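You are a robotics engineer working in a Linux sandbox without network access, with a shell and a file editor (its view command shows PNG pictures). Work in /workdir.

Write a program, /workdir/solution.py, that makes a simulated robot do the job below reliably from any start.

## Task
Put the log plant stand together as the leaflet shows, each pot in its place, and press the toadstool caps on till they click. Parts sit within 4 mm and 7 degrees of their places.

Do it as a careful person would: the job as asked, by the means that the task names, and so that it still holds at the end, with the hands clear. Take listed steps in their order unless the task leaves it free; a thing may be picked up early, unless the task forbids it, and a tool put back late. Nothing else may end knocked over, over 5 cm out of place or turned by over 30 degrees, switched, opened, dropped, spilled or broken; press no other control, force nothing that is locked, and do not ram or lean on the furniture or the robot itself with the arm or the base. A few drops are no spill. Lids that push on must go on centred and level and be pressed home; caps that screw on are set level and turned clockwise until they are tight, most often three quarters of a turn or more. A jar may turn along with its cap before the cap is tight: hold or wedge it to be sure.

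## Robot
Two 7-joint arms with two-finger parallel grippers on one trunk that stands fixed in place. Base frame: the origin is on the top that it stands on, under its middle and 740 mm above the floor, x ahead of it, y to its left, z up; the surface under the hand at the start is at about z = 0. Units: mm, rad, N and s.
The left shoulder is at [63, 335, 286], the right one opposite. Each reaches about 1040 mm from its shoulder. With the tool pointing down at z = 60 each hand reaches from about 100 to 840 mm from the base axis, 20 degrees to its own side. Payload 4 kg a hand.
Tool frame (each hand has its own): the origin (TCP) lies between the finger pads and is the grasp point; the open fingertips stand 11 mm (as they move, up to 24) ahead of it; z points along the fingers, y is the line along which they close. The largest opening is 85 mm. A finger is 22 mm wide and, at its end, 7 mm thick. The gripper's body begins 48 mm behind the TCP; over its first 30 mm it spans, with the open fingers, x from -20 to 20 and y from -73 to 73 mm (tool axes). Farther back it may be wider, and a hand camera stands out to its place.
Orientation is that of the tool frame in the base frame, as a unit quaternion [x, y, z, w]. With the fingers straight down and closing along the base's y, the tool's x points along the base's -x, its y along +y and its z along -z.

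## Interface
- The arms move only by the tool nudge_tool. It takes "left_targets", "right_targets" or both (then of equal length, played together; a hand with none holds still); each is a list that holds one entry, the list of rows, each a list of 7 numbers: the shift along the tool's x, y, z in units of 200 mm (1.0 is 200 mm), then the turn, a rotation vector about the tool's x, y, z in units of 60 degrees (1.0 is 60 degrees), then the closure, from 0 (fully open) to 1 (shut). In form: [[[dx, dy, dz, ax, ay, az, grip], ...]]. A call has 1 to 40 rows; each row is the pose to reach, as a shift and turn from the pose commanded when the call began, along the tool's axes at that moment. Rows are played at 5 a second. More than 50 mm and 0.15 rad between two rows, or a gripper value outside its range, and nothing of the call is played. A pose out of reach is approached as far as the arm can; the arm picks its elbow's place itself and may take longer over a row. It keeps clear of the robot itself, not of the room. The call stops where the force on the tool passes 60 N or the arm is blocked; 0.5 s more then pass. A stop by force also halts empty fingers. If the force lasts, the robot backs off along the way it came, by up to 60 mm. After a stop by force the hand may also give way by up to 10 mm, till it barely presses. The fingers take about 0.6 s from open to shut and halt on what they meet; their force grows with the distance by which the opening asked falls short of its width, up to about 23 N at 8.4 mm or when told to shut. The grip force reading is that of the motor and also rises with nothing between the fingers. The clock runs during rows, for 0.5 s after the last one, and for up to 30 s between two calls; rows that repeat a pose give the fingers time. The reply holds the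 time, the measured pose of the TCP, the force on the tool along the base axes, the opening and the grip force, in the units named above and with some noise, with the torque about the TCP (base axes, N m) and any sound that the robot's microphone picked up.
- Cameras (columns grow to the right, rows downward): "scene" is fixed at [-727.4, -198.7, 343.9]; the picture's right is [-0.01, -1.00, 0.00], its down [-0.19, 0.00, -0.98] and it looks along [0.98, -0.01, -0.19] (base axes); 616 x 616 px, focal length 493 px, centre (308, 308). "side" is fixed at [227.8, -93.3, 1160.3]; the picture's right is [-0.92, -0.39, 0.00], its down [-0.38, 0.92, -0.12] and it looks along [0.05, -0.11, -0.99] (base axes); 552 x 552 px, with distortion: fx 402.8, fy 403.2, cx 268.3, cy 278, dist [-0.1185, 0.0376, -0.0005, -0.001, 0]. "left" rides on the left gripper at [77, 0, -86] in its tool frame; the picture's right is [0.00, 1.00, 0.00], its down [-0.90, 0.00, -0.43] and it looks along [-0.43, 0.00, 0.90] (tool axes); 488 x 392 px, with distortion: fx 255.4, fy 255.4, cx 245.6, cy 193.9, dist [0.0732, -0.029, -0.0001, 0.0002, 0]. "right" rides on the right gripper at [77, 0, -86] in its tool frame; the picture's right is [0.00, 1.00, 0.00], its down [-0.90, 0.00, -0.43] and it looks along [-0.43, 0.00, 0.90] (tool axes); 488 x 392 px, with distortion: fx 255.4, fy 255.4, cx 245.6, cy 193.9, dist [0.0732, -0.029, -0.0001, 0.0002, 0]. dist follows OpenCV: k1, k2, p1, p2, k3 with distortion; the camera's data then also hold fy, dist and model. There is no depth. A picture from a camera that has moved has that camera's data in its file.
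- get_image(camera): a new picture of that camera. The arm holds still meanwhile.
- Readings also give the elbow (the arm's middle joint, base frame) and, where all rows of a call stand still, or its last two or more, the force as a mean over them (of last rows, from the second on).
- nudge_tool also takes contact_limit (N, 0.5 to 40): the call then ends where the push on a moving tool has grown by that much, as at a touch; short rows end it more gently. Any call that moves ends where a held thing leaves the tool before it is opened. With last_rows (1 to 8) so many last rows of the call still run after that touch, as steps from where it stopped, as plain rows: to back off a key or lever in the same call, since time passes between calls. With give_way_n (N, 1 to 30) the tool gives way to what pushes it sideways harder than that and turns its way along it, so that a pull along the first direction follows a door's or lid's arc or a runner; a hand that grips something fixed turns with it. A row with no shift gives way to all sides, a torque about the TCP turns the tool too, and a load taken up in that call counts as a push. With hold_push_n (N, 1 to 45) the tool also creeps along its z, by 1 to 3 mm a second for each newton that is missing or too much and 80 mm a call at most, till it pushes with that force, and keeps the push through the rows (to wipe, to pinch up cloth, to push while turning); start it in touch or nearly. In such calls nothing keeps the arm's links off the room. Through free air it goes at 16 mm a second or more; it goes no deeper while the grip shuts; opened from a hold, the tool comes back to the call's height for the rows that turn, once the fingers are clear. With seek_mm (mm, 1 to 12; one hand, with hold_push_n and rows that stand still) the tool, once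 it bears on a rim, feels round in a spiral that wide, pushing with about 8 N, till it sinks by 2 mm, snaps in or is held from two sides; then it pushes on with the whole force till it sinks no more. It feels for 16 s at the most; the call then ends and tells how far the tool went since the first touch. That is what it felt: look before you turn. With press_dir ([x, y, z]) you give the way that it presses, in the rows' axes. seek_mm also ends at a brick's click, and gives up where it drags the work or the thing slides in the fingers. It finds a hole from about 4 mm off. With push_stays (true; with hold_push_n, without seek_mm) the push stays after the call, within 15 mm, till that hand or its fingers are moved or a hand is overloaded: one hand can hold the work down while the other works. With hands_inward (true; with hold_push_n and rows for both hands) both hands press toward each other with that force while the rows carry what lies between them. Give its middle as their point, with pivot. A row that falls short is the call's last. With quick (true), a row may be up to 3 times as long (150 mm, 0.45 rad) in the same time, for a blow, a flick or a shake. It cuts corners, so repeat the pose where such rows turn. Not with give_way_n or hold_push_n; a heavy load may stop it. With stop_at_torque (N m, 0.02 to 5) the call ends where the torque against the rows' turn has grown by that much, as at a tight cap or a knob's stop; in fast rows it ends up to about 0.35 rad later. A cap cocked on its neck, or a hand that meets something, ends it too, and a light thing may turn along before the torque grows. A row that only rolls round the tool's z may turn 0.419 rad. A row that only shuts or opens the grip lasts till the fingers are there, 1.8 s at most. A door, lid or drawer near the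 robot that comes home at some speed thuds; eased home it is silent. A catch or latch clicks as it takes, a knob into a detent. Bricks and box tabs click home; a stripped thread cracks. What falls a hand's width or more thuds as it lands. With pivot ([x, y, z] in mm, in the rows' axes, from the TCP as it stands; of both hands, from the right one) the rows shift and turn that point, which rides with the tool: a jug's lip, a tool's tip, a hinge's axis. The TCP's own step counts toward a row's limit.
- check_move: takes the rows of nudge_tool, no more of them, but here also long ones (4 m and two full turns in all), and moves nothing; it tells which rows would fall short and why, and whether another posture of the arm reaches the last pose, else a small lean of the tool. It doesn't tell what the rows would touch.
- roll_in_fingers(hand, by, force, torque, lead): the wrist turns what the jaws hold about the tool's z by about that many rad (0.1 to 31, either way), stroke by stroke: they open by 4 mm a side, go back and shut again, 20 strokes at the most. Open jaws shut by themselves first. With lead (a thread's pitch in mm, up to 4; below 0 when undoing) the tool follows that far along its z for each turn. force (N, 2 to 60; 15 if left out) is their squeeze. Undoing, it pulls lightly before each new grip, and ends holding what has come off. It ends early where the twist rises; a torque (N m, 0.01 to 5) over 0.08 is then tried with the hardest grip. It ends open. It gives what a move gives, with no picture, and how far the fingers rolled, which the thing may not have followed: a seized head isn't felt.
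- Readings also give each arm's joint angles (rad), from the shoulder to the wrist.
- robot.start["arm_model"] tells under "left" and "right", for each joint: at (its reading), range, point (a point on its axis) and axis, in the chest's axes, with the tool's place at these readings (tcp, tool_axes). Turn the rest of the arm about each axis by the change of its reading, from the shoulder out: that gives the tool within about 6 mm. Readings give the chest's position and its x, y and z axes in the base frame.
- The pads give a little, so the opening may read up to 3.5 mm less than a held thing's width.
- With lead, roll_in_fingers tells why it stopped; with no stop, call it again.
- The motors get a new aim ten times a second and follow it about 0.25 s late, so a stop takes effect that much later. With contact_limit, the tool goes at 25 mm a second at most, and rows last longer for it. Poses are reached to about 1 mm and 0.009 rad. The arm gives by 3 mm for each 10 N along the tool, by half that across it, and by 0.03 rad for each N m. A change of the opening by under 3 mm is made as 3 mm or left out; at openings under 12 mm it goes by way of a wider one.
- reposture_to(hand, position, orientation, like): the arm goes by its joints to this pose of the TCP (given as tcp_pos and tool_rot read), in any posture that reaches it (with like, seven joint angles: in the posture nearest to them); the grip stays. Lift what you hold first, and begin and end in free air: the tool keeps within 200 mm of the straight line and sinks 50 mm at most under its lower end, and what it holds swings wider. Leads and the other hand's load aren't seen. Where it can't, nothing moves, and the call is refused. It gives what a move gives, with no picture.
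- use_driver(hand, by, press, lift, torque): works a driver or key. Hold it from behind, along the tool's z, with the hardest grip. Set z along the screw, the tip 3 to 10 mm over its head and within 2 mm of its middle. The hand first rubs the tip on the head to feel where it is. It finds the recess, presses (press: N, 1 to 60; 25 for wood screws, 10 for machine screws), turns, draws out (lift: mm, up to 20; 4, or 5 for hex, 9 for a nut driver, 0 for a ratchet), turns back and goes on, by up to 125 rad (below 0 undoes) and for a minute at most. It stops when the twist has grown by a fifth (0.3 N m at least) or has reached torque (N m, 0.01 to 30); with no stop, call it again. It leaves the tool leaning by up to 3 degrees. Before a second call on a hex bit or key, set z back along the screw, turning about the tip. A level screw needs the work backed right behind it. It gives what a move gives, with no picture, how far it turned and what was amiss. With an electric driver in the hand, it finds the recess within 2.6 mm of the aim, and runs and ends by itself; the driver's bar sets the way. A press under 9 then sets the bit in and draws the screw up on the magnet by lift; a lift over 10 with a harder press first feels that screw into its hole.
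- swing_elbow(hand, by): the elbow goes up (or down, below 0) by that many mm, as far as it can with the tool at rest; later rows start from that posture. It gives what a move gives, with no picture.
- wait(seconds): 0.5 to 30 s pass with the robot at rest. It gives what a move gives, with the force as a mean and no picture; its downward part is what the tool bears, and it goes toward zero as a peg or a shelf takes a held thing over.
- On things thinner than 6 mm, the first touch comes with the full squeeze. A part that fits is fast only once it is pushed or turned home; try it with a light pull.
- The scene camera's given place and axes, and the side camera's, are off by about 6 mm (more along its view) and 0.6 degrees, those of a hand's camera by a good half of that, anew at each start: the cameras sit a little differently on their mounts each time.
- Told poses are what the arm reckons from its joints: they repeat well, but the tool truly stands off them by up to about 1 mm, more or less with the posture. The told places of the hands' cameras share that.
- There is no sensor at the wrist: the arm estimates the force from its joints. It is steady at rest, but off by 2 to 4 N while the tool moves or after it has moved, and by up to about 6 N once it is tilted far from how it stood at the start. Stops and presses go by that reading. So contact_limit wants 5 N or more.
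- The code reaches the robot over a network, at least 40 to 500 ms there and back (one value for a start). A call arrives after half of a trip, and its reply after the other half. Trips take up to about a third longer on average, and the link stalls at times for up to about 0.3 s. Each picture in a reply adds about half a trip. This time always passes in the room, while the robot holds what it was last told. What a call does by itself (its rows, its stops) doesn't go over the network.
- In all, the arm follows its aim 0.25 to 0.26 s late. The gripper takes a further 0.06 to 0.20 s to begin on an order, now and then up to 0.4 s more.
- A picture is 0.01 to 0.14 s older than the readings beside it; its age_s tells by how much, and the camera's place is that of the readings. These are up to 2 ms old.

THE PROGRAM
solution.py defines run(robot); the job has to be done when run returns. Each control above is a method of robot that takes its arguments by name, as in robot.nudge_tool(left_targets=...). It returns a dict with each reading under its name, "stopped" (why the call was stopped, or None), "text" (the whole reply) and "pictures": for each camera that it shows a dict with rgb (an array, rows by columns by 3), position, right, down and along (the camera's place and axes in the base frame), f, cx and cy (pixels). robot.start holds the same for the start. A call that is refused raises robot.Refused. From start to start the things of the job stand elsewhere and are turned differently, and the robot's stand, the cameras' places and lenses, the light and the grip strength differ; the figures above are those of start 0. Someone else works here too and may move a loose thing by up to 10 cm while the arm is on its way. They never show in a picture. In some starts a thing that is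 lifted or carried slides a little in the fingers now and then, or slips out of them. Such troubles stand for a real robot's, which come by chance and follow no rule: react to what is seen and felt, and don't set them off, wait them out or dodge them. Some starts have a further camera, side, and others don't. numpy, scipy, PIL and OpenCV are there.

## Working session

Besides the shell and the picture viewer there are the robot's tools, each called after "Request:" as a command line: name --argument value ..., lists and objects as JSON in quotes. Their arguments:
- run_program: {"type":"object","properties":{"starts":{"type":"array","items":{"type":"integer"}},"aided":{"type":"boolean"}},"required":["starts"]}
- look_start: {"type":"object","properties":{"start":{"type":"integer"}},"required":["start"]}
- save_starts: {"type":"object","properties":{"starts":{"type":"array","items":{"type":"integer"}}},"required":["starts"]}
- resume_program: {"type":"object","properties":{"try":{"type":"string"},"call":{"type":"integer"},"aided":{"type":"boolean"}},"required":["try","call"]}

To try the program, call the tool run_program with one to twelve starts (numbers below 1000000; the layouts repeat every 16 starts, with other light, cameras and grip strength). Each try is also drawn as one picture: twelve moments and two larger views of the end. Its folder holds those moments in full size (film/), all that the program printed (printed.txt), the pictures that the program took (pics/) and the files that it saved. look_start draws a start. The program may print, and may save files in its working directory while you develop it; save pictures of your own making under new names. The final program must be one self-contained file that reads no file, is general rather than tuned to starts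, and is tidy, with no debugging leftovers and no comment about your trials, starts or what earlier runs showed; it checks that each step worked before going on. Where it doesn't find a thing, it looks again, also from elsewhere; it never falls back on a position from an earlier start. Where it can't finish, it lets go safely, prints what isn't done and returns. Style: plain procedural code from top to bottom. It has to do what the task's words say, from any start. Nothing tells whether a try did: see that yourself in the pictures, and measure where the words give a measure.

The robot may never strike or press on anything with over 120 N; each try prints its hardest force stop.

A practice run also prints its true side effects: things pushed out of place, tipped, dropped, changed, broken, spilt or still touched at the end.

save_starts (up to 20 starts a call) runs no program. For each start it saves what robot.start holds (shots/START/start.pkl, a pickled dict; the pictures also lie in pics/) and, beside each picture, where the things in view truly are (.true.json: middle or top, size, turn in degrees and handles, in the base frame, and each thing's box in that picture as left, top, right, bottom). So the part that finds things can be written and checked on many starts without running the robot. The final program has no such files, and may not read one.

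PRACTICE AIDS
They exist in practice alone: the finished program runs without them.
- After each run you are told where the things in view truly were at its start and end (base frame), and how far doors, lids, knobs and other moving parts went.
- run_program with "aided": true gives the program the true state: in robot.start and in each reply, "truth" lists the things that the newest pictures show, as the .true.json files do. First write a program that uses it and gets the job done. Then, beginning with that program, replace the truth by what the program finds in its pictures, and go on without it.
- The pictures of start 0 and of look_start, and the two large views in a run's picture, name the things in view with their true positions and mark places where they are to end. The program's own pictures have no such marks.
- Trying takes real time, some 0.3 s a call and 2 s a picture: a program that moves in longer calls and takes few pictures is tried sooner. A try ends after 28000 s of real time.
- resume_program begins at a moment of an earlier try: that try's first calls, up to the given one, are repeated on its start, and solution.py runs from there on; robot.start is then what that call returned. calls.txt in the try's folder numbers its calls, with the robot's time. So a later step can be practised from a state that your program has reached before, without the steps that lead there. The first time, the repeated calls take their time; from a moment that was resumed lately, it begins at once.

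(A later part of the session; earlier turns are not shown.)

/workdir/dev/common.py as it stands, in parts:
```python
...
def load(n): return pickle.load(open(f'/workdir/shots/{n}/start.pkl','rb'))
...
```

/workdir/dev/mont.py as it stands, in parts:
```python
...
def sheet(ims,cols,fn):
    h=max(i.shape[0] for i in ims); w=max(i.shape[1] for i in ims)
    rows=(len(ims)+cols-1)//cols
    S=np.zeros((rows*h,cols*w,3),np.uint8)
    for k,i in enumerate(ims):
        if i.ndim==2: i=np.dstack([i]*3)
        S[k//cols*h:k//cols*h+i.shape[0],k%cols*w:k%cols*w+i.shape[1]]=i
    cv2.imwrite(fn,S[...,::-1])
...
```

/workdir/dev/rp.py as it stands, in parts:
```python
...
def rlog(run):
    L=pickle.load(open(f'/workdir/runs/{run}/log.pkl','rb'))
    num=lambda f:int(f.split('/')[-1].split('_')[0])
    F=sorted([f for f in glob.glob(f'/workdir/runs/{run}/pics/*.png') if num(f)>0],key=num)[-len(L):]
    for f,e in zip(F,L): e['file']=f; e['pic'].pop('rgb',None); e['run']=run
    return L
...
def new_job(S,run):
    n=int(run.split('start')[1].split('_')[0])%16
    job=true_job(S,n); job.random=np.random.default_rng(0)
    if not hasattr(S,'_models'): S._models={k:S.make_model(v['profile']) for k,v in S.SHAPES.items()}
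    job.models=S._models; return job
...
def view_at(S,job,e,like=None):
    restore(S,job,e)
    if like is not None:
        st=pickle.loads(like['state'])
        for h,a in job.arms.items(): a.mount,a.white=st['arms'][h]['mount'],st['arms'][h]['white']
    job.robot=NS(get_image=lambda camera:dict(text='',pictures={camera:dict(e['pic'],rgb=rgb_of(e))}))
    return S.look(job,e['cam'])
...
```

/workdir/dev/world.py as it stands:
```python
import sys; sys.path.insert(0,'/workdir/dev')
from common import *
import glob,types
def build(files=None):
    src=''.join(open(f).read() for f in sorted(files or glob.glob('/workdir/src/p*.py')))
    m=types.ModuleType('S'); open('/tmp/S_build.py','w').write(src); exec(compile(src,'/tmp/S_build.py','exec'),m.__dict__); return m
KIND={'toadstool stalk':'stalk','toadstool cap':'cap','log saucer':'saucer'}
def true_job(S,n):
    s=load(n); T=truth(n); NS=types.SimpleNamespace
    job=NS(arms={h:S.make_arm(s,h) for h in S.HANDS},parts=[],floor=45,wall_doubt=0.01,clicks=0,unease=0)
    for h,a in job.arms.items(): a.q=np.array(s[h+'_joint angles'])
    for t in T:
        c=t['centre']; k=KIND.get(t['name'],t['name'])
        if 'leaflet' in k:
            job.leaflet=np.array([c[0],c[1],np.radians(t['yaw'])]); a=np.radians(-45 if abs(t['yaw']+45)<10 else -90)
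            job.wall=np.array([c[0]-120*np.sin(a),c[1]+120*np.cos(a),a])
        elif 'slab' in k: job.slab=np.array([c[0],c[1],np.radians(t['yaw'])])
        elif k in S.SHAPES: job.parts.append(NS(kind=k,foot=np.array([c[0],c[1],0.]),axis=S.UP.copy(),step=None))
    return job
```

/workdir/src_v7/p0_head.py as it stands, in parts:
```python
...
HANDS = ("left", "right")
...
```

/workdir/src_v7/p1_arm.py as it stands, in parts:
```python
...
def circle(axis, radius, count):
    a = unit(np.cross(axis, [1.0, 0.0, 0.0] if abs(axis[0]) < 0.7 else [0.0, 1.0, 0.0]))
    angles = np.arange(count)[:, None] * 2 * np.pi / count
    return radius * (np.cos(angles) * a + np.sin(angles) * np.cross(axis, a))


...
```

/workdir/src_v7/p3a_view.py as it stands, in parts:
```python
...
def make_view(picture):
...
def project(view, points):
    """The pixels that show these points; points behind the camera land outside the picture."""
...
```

View /workdir/view/v.png

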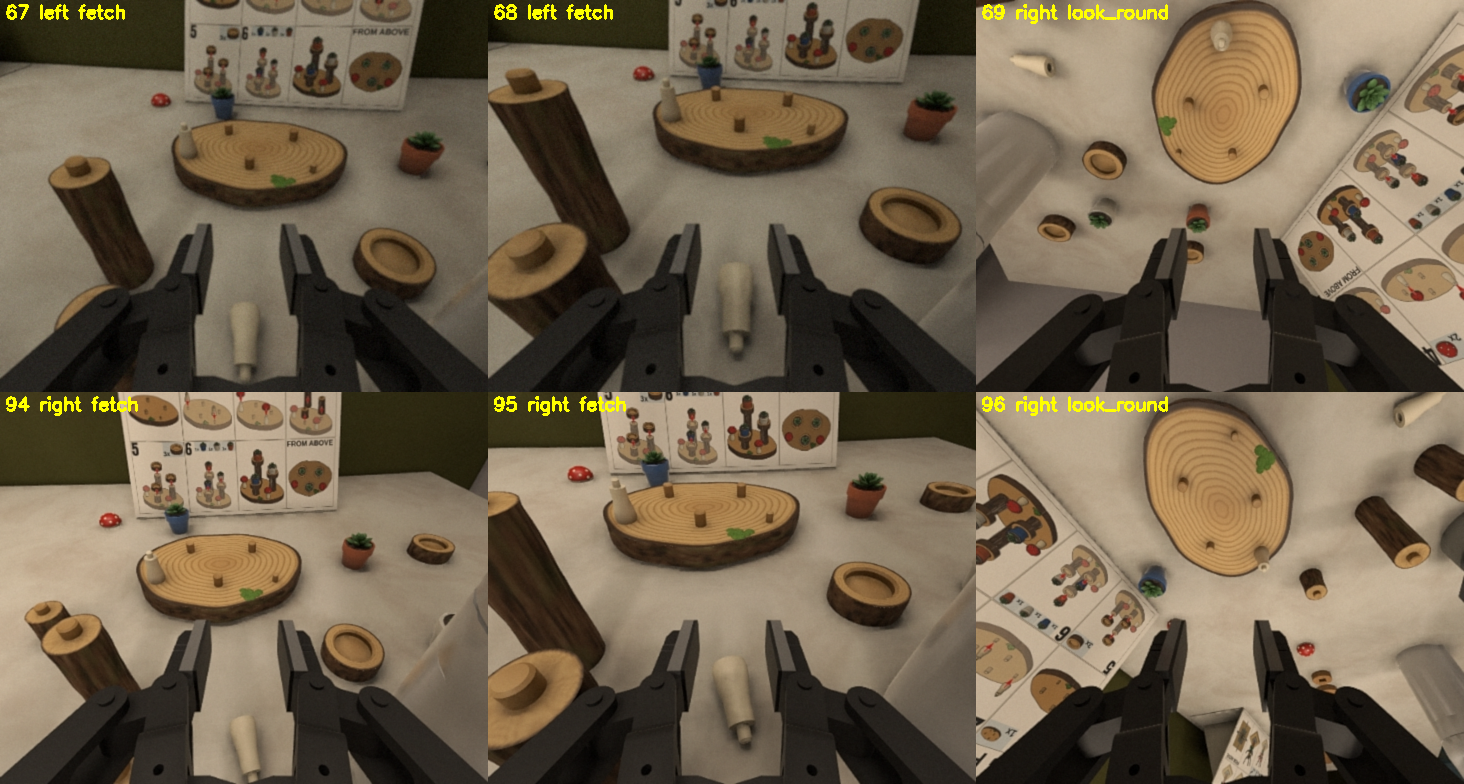

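```bash
cd /workdir; grep -E "^>> (fetch|set_down)|way [0-9]|contact$" runs/021_start81/printed.txt | sed -n 5,45p | cut -c1-200
```

```text
    128 nudge r 250.6 [297.3, -107.0, 54.3] F [0.4, 0.6, 0.8] gap 21.6 26.8  {'contact_limit': 14}  STOP stopped in row 3 (right hand): contact
>> fetch 1 ('stalk', 'right', 27) pic 39
  way 263 ('left', 'tilt', 15, 'cost', 4.1, 'lift', 90) cpu 0.1
>> fetch 1 ('stalk', 'right', 27) pic 67
  way 417 ('left', 'tilt', 75, 'cost', 12.8, 'lift', 90) cpu 3.5
    248 nudge l 484.9 [86.0, -206.2, 28.5] F [-1.6, 0.9, -0.7] gap 34.8 0.1  {'contact_limit': 10}  STOP stopped in row 9 (left hand): contact
>> fetch 1 ('stalk', 'right', 27) pic 94
  way 319 ('right', 'tilt', 75, 'cost', 13.4, 'lift', 125) cpu 0.1
    341 nudge r 668.6 [85.1, -202.8, 29.6] F [-3.7, 1.4, -3.5] gap 34.8 0.2  {'contact_limit': 10}  STOP stopped in row 8 (right hand): contact
>> fetch 1 ('stalk', 'right', 27) pic 122
  way 358 ('left', 'tilt', 75, 'cost', 13.8, 'lift', 90) cpu 1.6
    456 nudge l 903.3 [86.1, -206.5, 28.6] F [-1.8, 1.9, 0.0] gap 34.8 0.0  {'contact_limit': 10}  STOP stopped in row 9 (left hand): contact
>> fetch 1 ('stalk', 'right', 27) pic 150
  way 358 ('left', 'tilt', 75, 'cost', 13.4, 'lift', 90) cpu 2.8
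    565 nudge l 1123.8 [85.7, -207.2, 29.4] F [-3.1, 0.5, -1.1] gap 34.8 0.1  {'contact_limit': 10}  STOP stopped in row 9 (left hand): contact
>> fetch 1 ('stalk', 'right', 27) pic 177
  way 375 ('left', 'tilt', 75, 'cost', 12.9, 'lift', 90) cpu 2.4
    661 nudge l 1312.0 [86.3, -207.6, 28.2] F [-3.0, 0.9, -0.1] gap 34.8 0.0  {'contact_limit': 10}  STOP stopped in row 9 (left hand): contact
>> fetch 1 ('stalk', 'right', 27) pic 205
  way 305 ('left', 'tilt', -15, 'cost', 35.6, 'lift', 90) cpu 0.1
>> set_down pic 209
  way 2735 ('left', 'tilt', -45, 'cost', 0.6, 'lift', 90) cpu 0.2
    776 nudge l 1536.9 [384.7, 97.8, 27.5] F [-1.6, 0.3, 0.2] gap 21.6 26.9  {'contact_limit': 7}  STOP stopped in row 10 (left hand): contact
>> fetch 1 ('stalk', 'right', 27) pic 211
  way 1507 ('left', 'tilt', 45, 'cost', 9.6, 'lift', 90) cpu 0.1
>> set_down pic 215
>> fetch 1 ('stalk', 'right', 27) pic 242
  way 1436 ('left', 'tilt', -45, 'cost', 6.2, 'lift', 90) cpu 0.0
>> set_down pic 246
  way 2651 ('left', 'tilt', 50, 'cost', 0.7, 'lift', 90) cpu 0.1
>> fetch 1 ('stalk', 'right', 27) pic 248
  way 471 ('left', 'tilt', 0, 'cost', 4.1, 'lift', 90) cpu 0.0
  way 565 ('left', 'tilt', 0, 'cost', 2.1, 'lift', 90) cpu 0.1
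    916 nudge l 1782.7 [279.2, -262.4, 53.7] F [-1.7, 1.1, -0.3] gap 22.0 26.7  {'contact_limit': 6}  STOP stopped in row 9 (left hand): contact
>> fetch 2 ('cap', 'left', 63) pic 256
  way 1302 ('left', 'tilt', 0, 'cost', 2.9, 'lift', 90) cpu 0.0
  way 563 ('left', 'tilt', 0, 'cost', 1.4, 'lift', 90) cpu 0.0
    938 nudge l 1810.5 [297.0, -107.5, 93.6] F [-2.2, 1.3, 0.6] gap 37.6 27.0  {'contact_limit': 6}  STOP stopped in row 6 (left hand): contact
    939 nudge l 1812.2 [297.4, -108.0, 94.0] F [-2.1, 1.2, 0.6] gap 37.6 26.9  {'contact_limit': 10}  STOP stopped in row 5 (left hand): contact
  way 1030 ('left', 'tilt', 0, 'cost', 1.7, 'lift', 90) cpu 0.0
>> fetch 3 ('cap', 'right', 63) pic 266
```

```bash
cd /workdir; cat > dev/h11.py <<'EOF'
import re,glob
for f in sorted(glob.glob('/workdir/runs/0[12]*/printed.txt')):
    stage='';tilt=0;rows=[]
    for l in open(f):
        if l.startswith('>>'): stage=l.split()[1:4]; tilt=0
        m=re.search(r"way \d+ \('(\w+)', 'tilt', (-?\d+)",l)
        if m: tilt=int(m.group(2))
        m=re.match(r"\s+(\d+) nudge \w [\d.]+ \[([-\d.]+), ([-\d.]+), ([-\d.]+)\]",l)
        if m and tilt>=66 and 'contact_limit' in l: print(f.split('/')[3],stage,tilt,m.groups(),re.search(r'F \[.*?\] gap [\d.]+',l).group(0),l.split('STOP')[1].strip()[:40] if 'STOP' in l else '')
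EOF
python dev/h11.py | cut -c1-200
```

```text
011_start11 ['set_down', 'pic', '275'] 75 ('988', '144.1', '129.6', '29.2') F [0.1, -0.7, 1.7] gap 37.2 
013_start22 ['set_down', 'pic', '70'] 68 ('337', '-100.1', '-177.9', '30.2') F [4.9, 1.0, 4.5] gap 38.8 stopped in row 10 (left hand): contact
013_start22 ['set_down', 'pic', '76'] 68 ('362', '363.4', '-701.0', '22.5') F [-0.9, -0.6, 1.8] gap 22.0 
013_start22 ['set_down', 'pic', '82'] 68 ('387', '-161.5', '-198.9', '26.4') F [4.6, 3.4, 8.3] gap 38.8 
013_start22 ['set_down', 'pic', '88'] 68 ('411', '-100.3', '-178.0', '28.0') F [3.6, 0.9, 5.3] gap 38.8 stopped in row 10 (left hand): contact
013_start23 ['set_down', 'pic', '59'] 75 ('218', '478.0', '-298.9', '27.9') F [-0.5, 0.3, 7.1] gap 37.3 
013_start24 ['set_down', 'pic', '60'] 75 ('235', '12.9', '-168.5', '96.1') F [-1.7, -1.5, 0.4] gap 33.1 stopped in row 10 (right hand): contact
013_start25 ['set_down', 'pic', '77'] 75 ('327', '193.1', '138.9', '60.0') F [-1.3, -0.4, 0.0] gap 34.0 
013_start28 ['set_down', 'pic', '57'] 75 ('208', '747.9', '-247.7', '96.4') F [-3.8, 1.8, 1.5] gap 33.6 
013_start29 ['set_down', 'pic', '59'] 75 ('226', '-49.9', '-159.6', '28.8') F [0.7, -0.8, 4.9] gap 38.9 stopped in row 10 (left hand): contact
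013_start29 ['set_down', 'pic', '65'] 68 ('248', '322.8', '-529.1', '23.0') F [0.2, -0.6, 4.2] gap 20.8 
013_start30 ['set_down', 'pic', '70'] 75 ('299', '741.8', '-216.2', '96.7') F [-1.5, 1.8, 7.9] gap 33.9 
013_start30 ['set_down', 'pic', '82'] 68 ('359', '253.8', '-466.2', '24.1') F [3.1, 2.0, 1.1] gap 21.6 
015_start41 ['set_down', 'pic', '106'] 75 ('389', '129.1', '-146.6', '61.7') F [-2.5, 1.3, 3.6] gap 33.7 
018_start64 ['set_down', 'pic', '179'] 75 ('605', '557.9', '-431.5', '96.3') F [3.7, -0.8, -0.3] gap 33.6 
018_start65 ['set_down', 'pic', '151'] 75 ('513', '463.6', '156.7', '28.8') F [-1.8, -1.2, 2.0] gap 38.8 stopped in row 10 (right hand): contact
018_start65 ['set_down', 'pic', '166'] 75 ('571', '462.3', '217.7', '28.8') F [-2.3, -1.1, -0.5] gap 38.4 stopped in row 10 (right hand): contact
018_start66 ['set_down', 'pic', '432'] 75 ('1393', '268.6', '0.1', '34.7') F [0.5, 0.5, 5.9] gap 36.5 
018_start67 ['set_down', 'pic', '353'] 75 ('1118', '714.4', '-244.1', '28.6') F [0.4, -1.1, 0.9] gap 38.9 stopped in row 10 (right hand): contact
018_start67 ['set_down', 'pic', '359'] 75 ('1141', '462.3', '-523.6', '30.3') F [0.6, -1.5, 6.5] gap 0.0 stopped in row 9 (right hand): the held 
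018_start69 ['set_down', 'pic', '85'] 75 ('341', '14.7', '-151.5', '29.6') F [0.8, -1.0, 1.6] gap 38.0 stopped in row 9 (right hand): contact
018_start69 ['set_down', 'pic', '189'] 75 ('688', '286.0', '-440.1', '30.1') F [0.4, 0.5, 1.8] gap 56.6 
018_start69 ['set_down', 'pic', '267'] 75 ('968', '215.2', '-476.1', '34.6') F [4.6, -0.8, 7.9] gap 61.2 
018_start71 ['set_down', 'pic', '101'] 75 ('417', '232.4', '-385.5', '28.2') F [-0.6, -1.6, 0.1] gap 38.4 stopped in row 10 (right hand): contact
018_start71 ['set_down', 'pic', '134'] 75 ('538', '771.6', '-268.8', '27.4') F [-2.5, 0.8, 4.4] gap 38.9 stopped in row 10 (right hand): contact
018_start72 ['set_down', 'pic', '87'] 75 ('304', '-120.6', '-123.7', '28.9') F [-0.5, 0.4, -1.1] gap 22.1 stopped in row 8 (left hand): contact
020_start66 ['set_down', 'pic', '177'] 75 ('701', '-31.6', '181.0', '66.8') F [0.1, 1.4, 2.6] gap 36.5 
020_start67 ['set_down', 'pic', '139'] 75 ('475', '405.7', '-590.0', '57.6') F [-0.7, -1.8, 3.3] gap 33.7 
020_start69 ['set_down', 'pic', '208'] 75 ('745', '450.4', '-414.6', '29.7') F [0.3, -0.1, 5.7] gap 58.1 
020_start69 ['set_down', 'pic', '222'] 75 ('791', '322.6', '-374.9', '32.1') F [0.7, -1.0, 4.3] gap 58.1 
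020_start69 ['set_down', 'pic', '257'] 75 ('921', '282.7', '-459.6', '32.6') F [1.5, 0.0, 5.6] gap 57.4 
020_start73 ['set_down', 'pic', '99'] 75 ('385', '372.0', '-419.8', '29.0') F [1.9, -1.9, 1.4] gap 22.0 stopped in row 10 (right hand): contact
020_start73 ['set_down', 'pic', '156'] 75 ('581', '398.5', '-438.3', '33.5') F [-1.5, -0.2, 4.0] gap 37.2 
020_start74 ['set_down', 'pic', '71'] 75 ('243', '195.6', '129.2', '28.8') F [-1.5, -0.3, 8.0] gap 22.1 stopped in row 10 (right hand): contact
020_start74 ['set_down', 'pic', '157'] 75 ('530', '368.7', '-72.9', '28.6') F [-0.8, -1.1, 3.7] gap 38.9 stopped in row 10 (left hand): contact
020_start74 ['set_down', 'pic', '239'] 75 ('774', '207.4', '-527.7', '31.0') F [1.0, -0.8, 5.8] gap 58.0 
020_start76 ['set_down', 'pic', '316'] 75 ('1171', '-7.8', '-158.2', '28.6') F [-1.1, 0.1, 2.5] gap 21.9 stopped in row 9 (right hand): contact
020_start76 ['set_down', 'pic', '401'] 75 ('1459', '330.5', '-315.6', '27.9') F [-1.7, -4.1, 0.2] gap 60.4 stopped in row 8 (right hand): contact
020_start77 ['set_down', 'pic', '85'] 75 ('310', '816.6', '-259.7', '29.3') F [-1.5, -3.9, 3.6] gap 37.2 stopped in row 10 (right hand): contact
020_start77 ['set_down', 'pic', '91'] 75 ('333', '506.2', '-372.0', '28.9') F [-1.3, -5.1, 3.4] gap 38.1 stopped in row 10 (right hand): contact
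020_start77 ['fetch', '9', "('saucer',"] 75 ('691', '103.6', '-410.3', '28.7') F [0.2, -3.4, 4.3] gap 71.7 stopped in row 9 (right hand): contact
020_start77 ['fetch', '9', "('saucer',"] 75 ('790', '103.2', '-410.8', '29.1') F [-2.0, -2.1, 1.0] gap 71.7 stopped in row 9 (right hand): contact
020_start77 ['fetch', '9', "('saucer',"] 75 ('873', '105.3', '-407.0', '28.5') F [-0.8, -1.1, 3.8] gap 71.7 stopped in row 9 (right hand): contact
021_start72 ['set_down', 'pic', '68'] 75 ('250', '572.2', '-378.8', '28.6') F [-1.3, -1.3, 2.1] gap 22.1 stopped in row 10 (right hand): contact
021_start78 ['set_down', 'pic', '84'] 75 ('306', '661.6', '-354.6', '29.2') F [1.0, 1.1, 3.8] gap 38.5 stopped in row 10 (right hand): contact
021_start78 ['set_down', 'pic', '90'] 75 ('332', '682.0', '-292.2', '28.6') F [2.2, 0.7, 3.8] gap 38.5 stopped in row 10 (right hand): contact
021_start78 ['set_down', 'pic', '126'] 75 ('456', '620.1', '-357.1', '29.0') F [2.7, 0.5, 3.7] gap 38.0 stopped in row 10 (right hand): contact
021_start79 ['set_down', 'pic', '198'] 75 ('740', '359.4', '-420.7', '37.2') F [-0.5, -5.1, 3.6] gap 36.8 
021_start81 ['fetch', '1', "('stalk',"] 75 ('248', '86.0', '-206.2', '28.5') F [-1.6, 0.9, -0.7] gap 34.8 stopped in row 9 (left hand): contact
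021_start81 ['fetch', '1', "('stalk',"] 75 ('341', '85.1', '-202.8', '29.6') F [-3.7, 1.4, -3.5] gap 34.8 stopped in row 8 (right hand): contact
021_start81 ['fetch', '1', "('stalk',"] 75 ('456', '86.1', '-206.5', '28.6') F [-1.8, 1.9, 0.0] gap 34.8 stopped in row 9 (left hand): contact
021_start81 ['fetch', '1', "('stalk',"] 75 ('565', '85.7', '-207.2', '29.4') F [-3.1, 0.5, -1.1] gap 34.8 stopped in row 9 (left hand): contact
021_start81 ['fetch', '1', "('stalk',"] 75 ('661', '86.3', '-207.6', '28.2') F [-3.0, 0.9, -0.1] gap 34.8 stopped in row 9 (left hand): contact
021_start81 ['set_down', 'pic', '479'] 75 ('1717', '324.6', '-506.6', '29.5') F [-1.4, 1.2, 0.6] gap 58.0 
021_start82 ['set_down', 'pic', '132'] 75 ('431', '-205.5', '122.4', '28.6') F [4.2, 0.9, -1.0] gap 38.8 stopped in row 10 (right hand): contact
021_start84 ['set_down', 'pic', '185'] 75 ('665', '371.1', '-479.3', '29.3') F [-1.5, 5.0, -2.1] gap 38.8 stopped in row 10 (right hand): contact
021_start84 ['set_down', 'pic', '228'] 75 ('811', '409.2', '-570.5', '28.7') F [3.3, -0.6, -2.6] gap 38.8 stopped in row 10 (left hand): contact
021_start84 ['set_down', 'pic', '234'] 75 ('840', '415.0', '-334.7', '29.1') F [5.3, 0.0, 1.1] gap 38.4 stopped in row 10 (right hand): contact
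```

```bash
cd /workdir; ls runs/021_start81/film | head -20; python - <<'EOF'
from PIL import Image
import glob
for f in sorted(glob.glob('/workdir/runs/021_start81/film/*'))[:3]: print(f,Image.open(f).size)
EOF
```

```text
00_0s.png
01_71s.png
02_198s.png
03_383s.png
04_666s.png
05_926s.png
06_1416s.png
07_1934s.png
08_2379s.png
09_2777s.png
10_3421s.png
11_3967s.png
/workdir/runs/021_start81/film/00_0s.png (640, 400)
/workdir/runs/021_start81/film/01_71s.png (640, 400)
/workdir/runs/021_start81/film/02_198s.png (640, 400)
```

View /workdir/runs/021_start81/film.png

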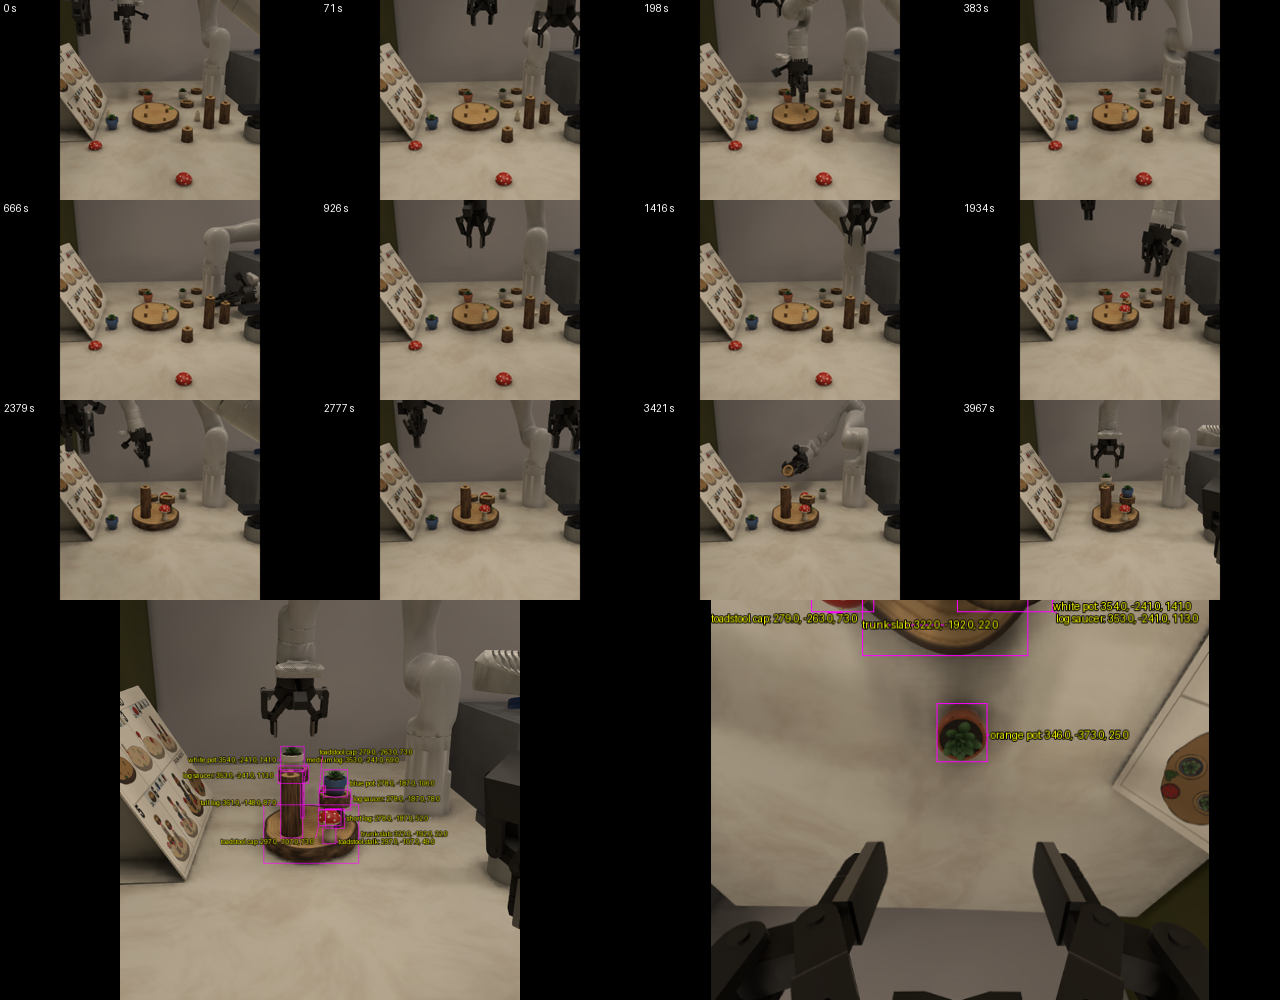

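```bash
cd /workdir; python - <<'EOF'
from PIL import Image
d='/workdir/runs/021_start81/film/'
ims=[]
for f,box in (('02_198s.png',(250,30,390,220)),('07_1934s.png',(330,0,470,190)),('08_2379s.png',(210,0,350,190))):
    ims.append(Image.open(d+f).crop(box).resize((560,760),Image.BICUBIC).point(lambda v:min(255,int(255*(v/255)**0.7))))
W=Image.new('RGB',(560*3,760))
for i,m in enumerate(ims): W.paste(m,(560*i,0))
W.save('/workdir/view/v.png')
EOF
```

```text
(no output)
```

View /workdir/view/v.png

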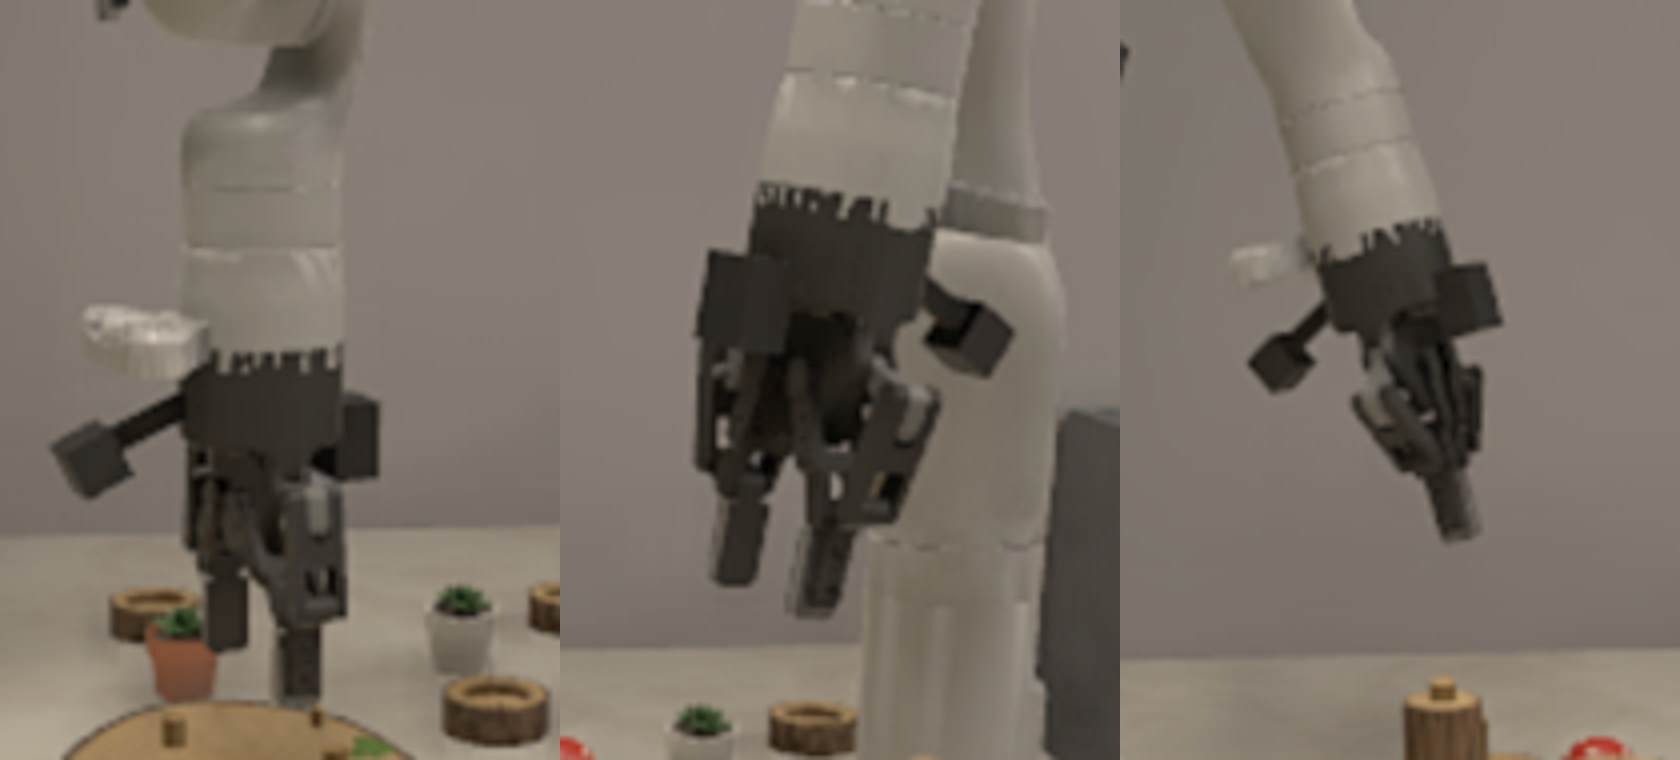

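```bash
cd /workdir/dev; cat rp.py; cat > h12.py <<'EOF'
from rp import *
from scipy.spatial.transform import Rotation
S=build(); c=[]
for run in ('021_start81','021_start79','021_start82','021_start84'):
    L=rlog(run)
    for i,e in enumerate(L):
        if e['cam'] not in S.HANDS: continue
        o=S.HANDS[e['cam']=='left']; r=e['read']; p=np.array(r[o+'_tcp_pos']); R=Rotation.from_quat(r[o+'_tool_rot']).as_matrix()
        b=p+R@[-38,0,-103]; eye=np.array(e['pic']['position']); d=b-eye; n=np.linalg.norm(d)
        if d@e['pic']['along']/n>0.78 and n<520: c.append((run,i,n,(-d/n)@R,p,R))
side=sorted([k for k in c if abs(k[3][1])>0.8],key=lambda k:k[2]/abs(k[3][1])**3)[:3]; back=sorted([k for k in c if k[3][0]<-0.6],key=lambda k:k[2]/k[3][0]**2)[:3]
ims=[]
for run,i,n,d,p,R in side+back:
    L=rlog(run); job=new_job(S,run); v=view_at(S,job,L[i]); print(run,i,n,d)
    Z=6; im=cv2.resize((255*(v.rgb/255)**0.55).astype(np.uint8),None,fx=Z,fy=Z,interpolation=cv2.INTER_CUBIC)
    P=np.array([(x,y,z) for x in(-51,-25) for y in(-20,20) for z in(-122,-84)]); px=(S.project(v,p+P@R.T)+0.5)*Z
    for a in range(8):
        for b in range(a):
            if (P[a]!=P[b]).sum()==1: cv2.line(im,tuple(np.int32(px[a])),tuple(np.int32(px[b])),(0,255,0),1)
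    m=np.int32(px.mean(0)); im=cv2.copyMakeBorder(im,250,250,250,250,0); ims.append(im[m[1]:m[1]+500,m[0]:m[0]+500].copy())
sheet(ims,3,'/workdir/view/v.png')
EOF
python h12.py
```

```text
"""replay of logs written by dev/spy.py"""
import sys; sys.path.insert(0,'/workdir/dev')
from world import *
import time
NS=types.SimpleNamespace
np.set_printoptions(linewidth=220,suppress=True,precision=2)
def rlog(run):
    L=pickle.load(open(f'/workdir/runs/{run}/log.pkl','rb'))
    num=lambda f:int(f.split('/')[-1].split('_')[0])
    F=sorted([f for f in glob.glob(f'/workdir/runs/{run}/pics/*.png') if num(f)>0],key=num)[-len(L):]
    for f,e in zip(F,L): e['file']=f; e['pic'].pop('rgb',None); e['run']=run
    return L
def rgb_of(e): return np.ascontiguousarray(cv2.imread(e['file'])[...,::-1])
def new_job(S,run):
    n=int(run.split('start')[1].split('_')[0])%16
    job=true_job(S,n); job.random=np.random.default_rng(0)
    if not hasattr(S,'_models'): S._models={k:S.make_model(v['profile']) for k,v in S.SHAPES.items()}
    job.models=S._models; return job
def restore(S,job,e):
    st=pickle.loads(e['state']); job.parts,job.slab,job.leaflet,job.wall=st['parts'],st['slab'],st['leaflet'],st['wall']
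    for h,a in job.arms.items(): a.__dict__.update(st['arms'][h])
    S.take_readings(job,e['read'])
def view_at(S,job,e,like=None):
    restore(S,job,e)
    if like is not None:
        st=pickle.loads(like['state'])
        for h,a in job.arms.items(): a.mount,a.white=st['arms'][h]['mount'],st['arms'][h]['white']
    job.robot=NS(get_image=lambda camera:dict(text='',pictures={camera:dict(e['pic'],rgb=rgb_of(e))}))
    return S.look(job,e['cam'])
def draw(S,job,im,v,p,col=(0,255,255),Z=1):
    fr=S.frames_of(p.axis); pts,_=S.outlines(job.models[p.kind],(v.eye-p.foot)@fr)
    for q in (S.project(v,pts@fr.T+p.foot)+0.5)*Z-0.5:
        if np.abs(q).max()<3000: cv2.circle(im,tuple(np.int32(q*16)),8*Z,col,-1,cv2.LINE_AA,4)
021_start79 272 356.71412433443777 [ 0.19 -0.81 -0.56]
```

View /workdir/view/v.png

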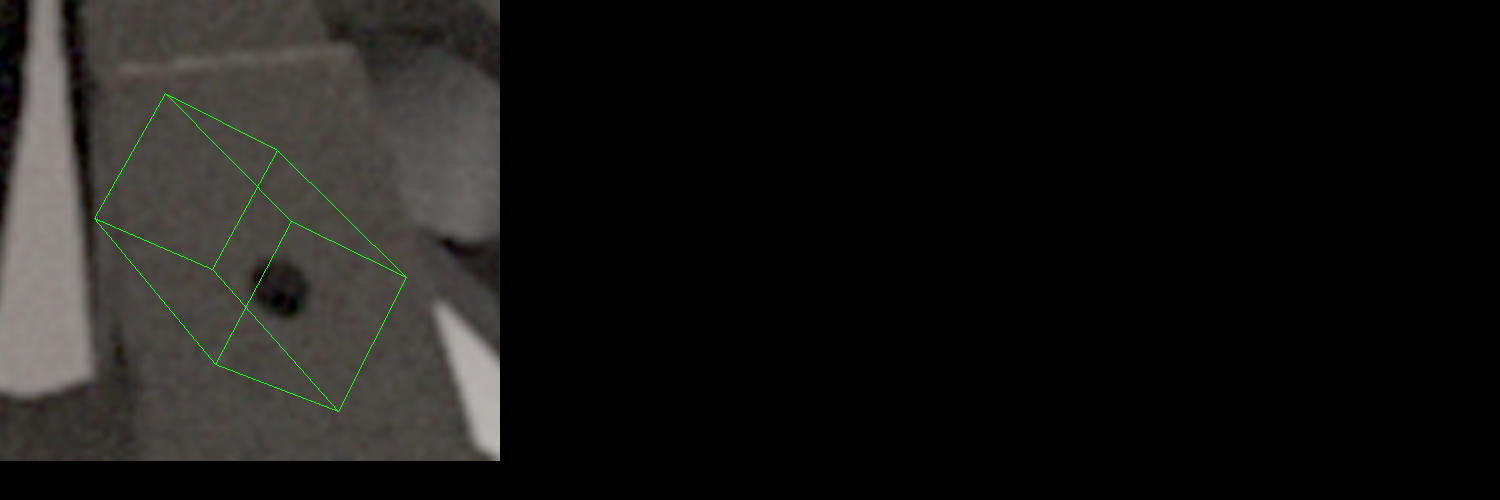

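```bash
cd /workdir/dev; cat > h12.py <<'EOF'
from rp import *
from scipy.spatial.transform import Rotation
S=build(); c=[]
for n in range(16):
    st=pickle.load(open(f'/workdir/shots/{n}/start.pkl','rb'))
    for cam,pic in st['pictures'].items():
        for o in S.HANDS:
            if o==cam: continue
            p=np.array(st[o+'_tcp_pos']); R=Rotation.from_quat(st[o+'_tool_rot']).as_matrix()
            v=S.make_view(pic); b=p+R@[-38,0,-103]; d=b-v.eye; dist=np.linalg.norm(d); px=S.project(v,b[None])[0]
            if (px>25).all() and (px<np.array(v.rgb.shape[1::-1])-25).all(): c.append((n,cam,dist/v.focal[0],(-d/dist)@R,p,R,v))
side=sorted([k for k in c if abs(k[3][1])>0.7],key=lambda k:k[2]/abs(k[3][1])**3)[:3]; back=sorted([k for k in c if k[3][0]<-0.5],key=lambda k:k[2]/k[3][0]**2)[:3]
ims=[]
for n,cam,s,d,p,R,v in side+back:
    print(n,cam,s,d)
    Z=int(round(3*s)); im=cv2.resize((255*(v.rgb/255)**0.55).astype(np.uint8),None,fx=Z,fy=Z,interpolation=cv2.INTER_CUBIC)
    P=np.array([(x,y,z) for x in(-51,-25) for y in(-20,20) for z in(-122,-84)]); px=(S.project(v,p+P@R.T)+0.5)*Z
    for a in range(8):
        for b in range(a):
            if (P[a]!=P[b]).sum()==1: cv2.line(im,tuple(np.int32(px[a])),tuple(np.int32(px[b])),(0,255,0),1)
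    for q in (S.project(v,p+np.array([(0,y,z) for y in(-46,46) for z in(11,)]+[(77,0,-86)])@R.T)+0.5)*Z: cv2.circle(im,tuple(np.int32(q)),3,(255,0,0),-1)
    m=np.int32((S.project(v,(p+R@[0,0,-70])[None])[0]+0.5)*Z); im=cv2.copyMakeBorder(im,300,300,300,300,0); ims.append(im[m[1]:m[1]+600,m[0]:m[0]+600].copy())
sheet(ims,3,'/workdir/view/v.png')
EOF
python h12.py
```

```text
10 scene 2.2677291570166713 [ 0.57  0.82 -0.09]
```

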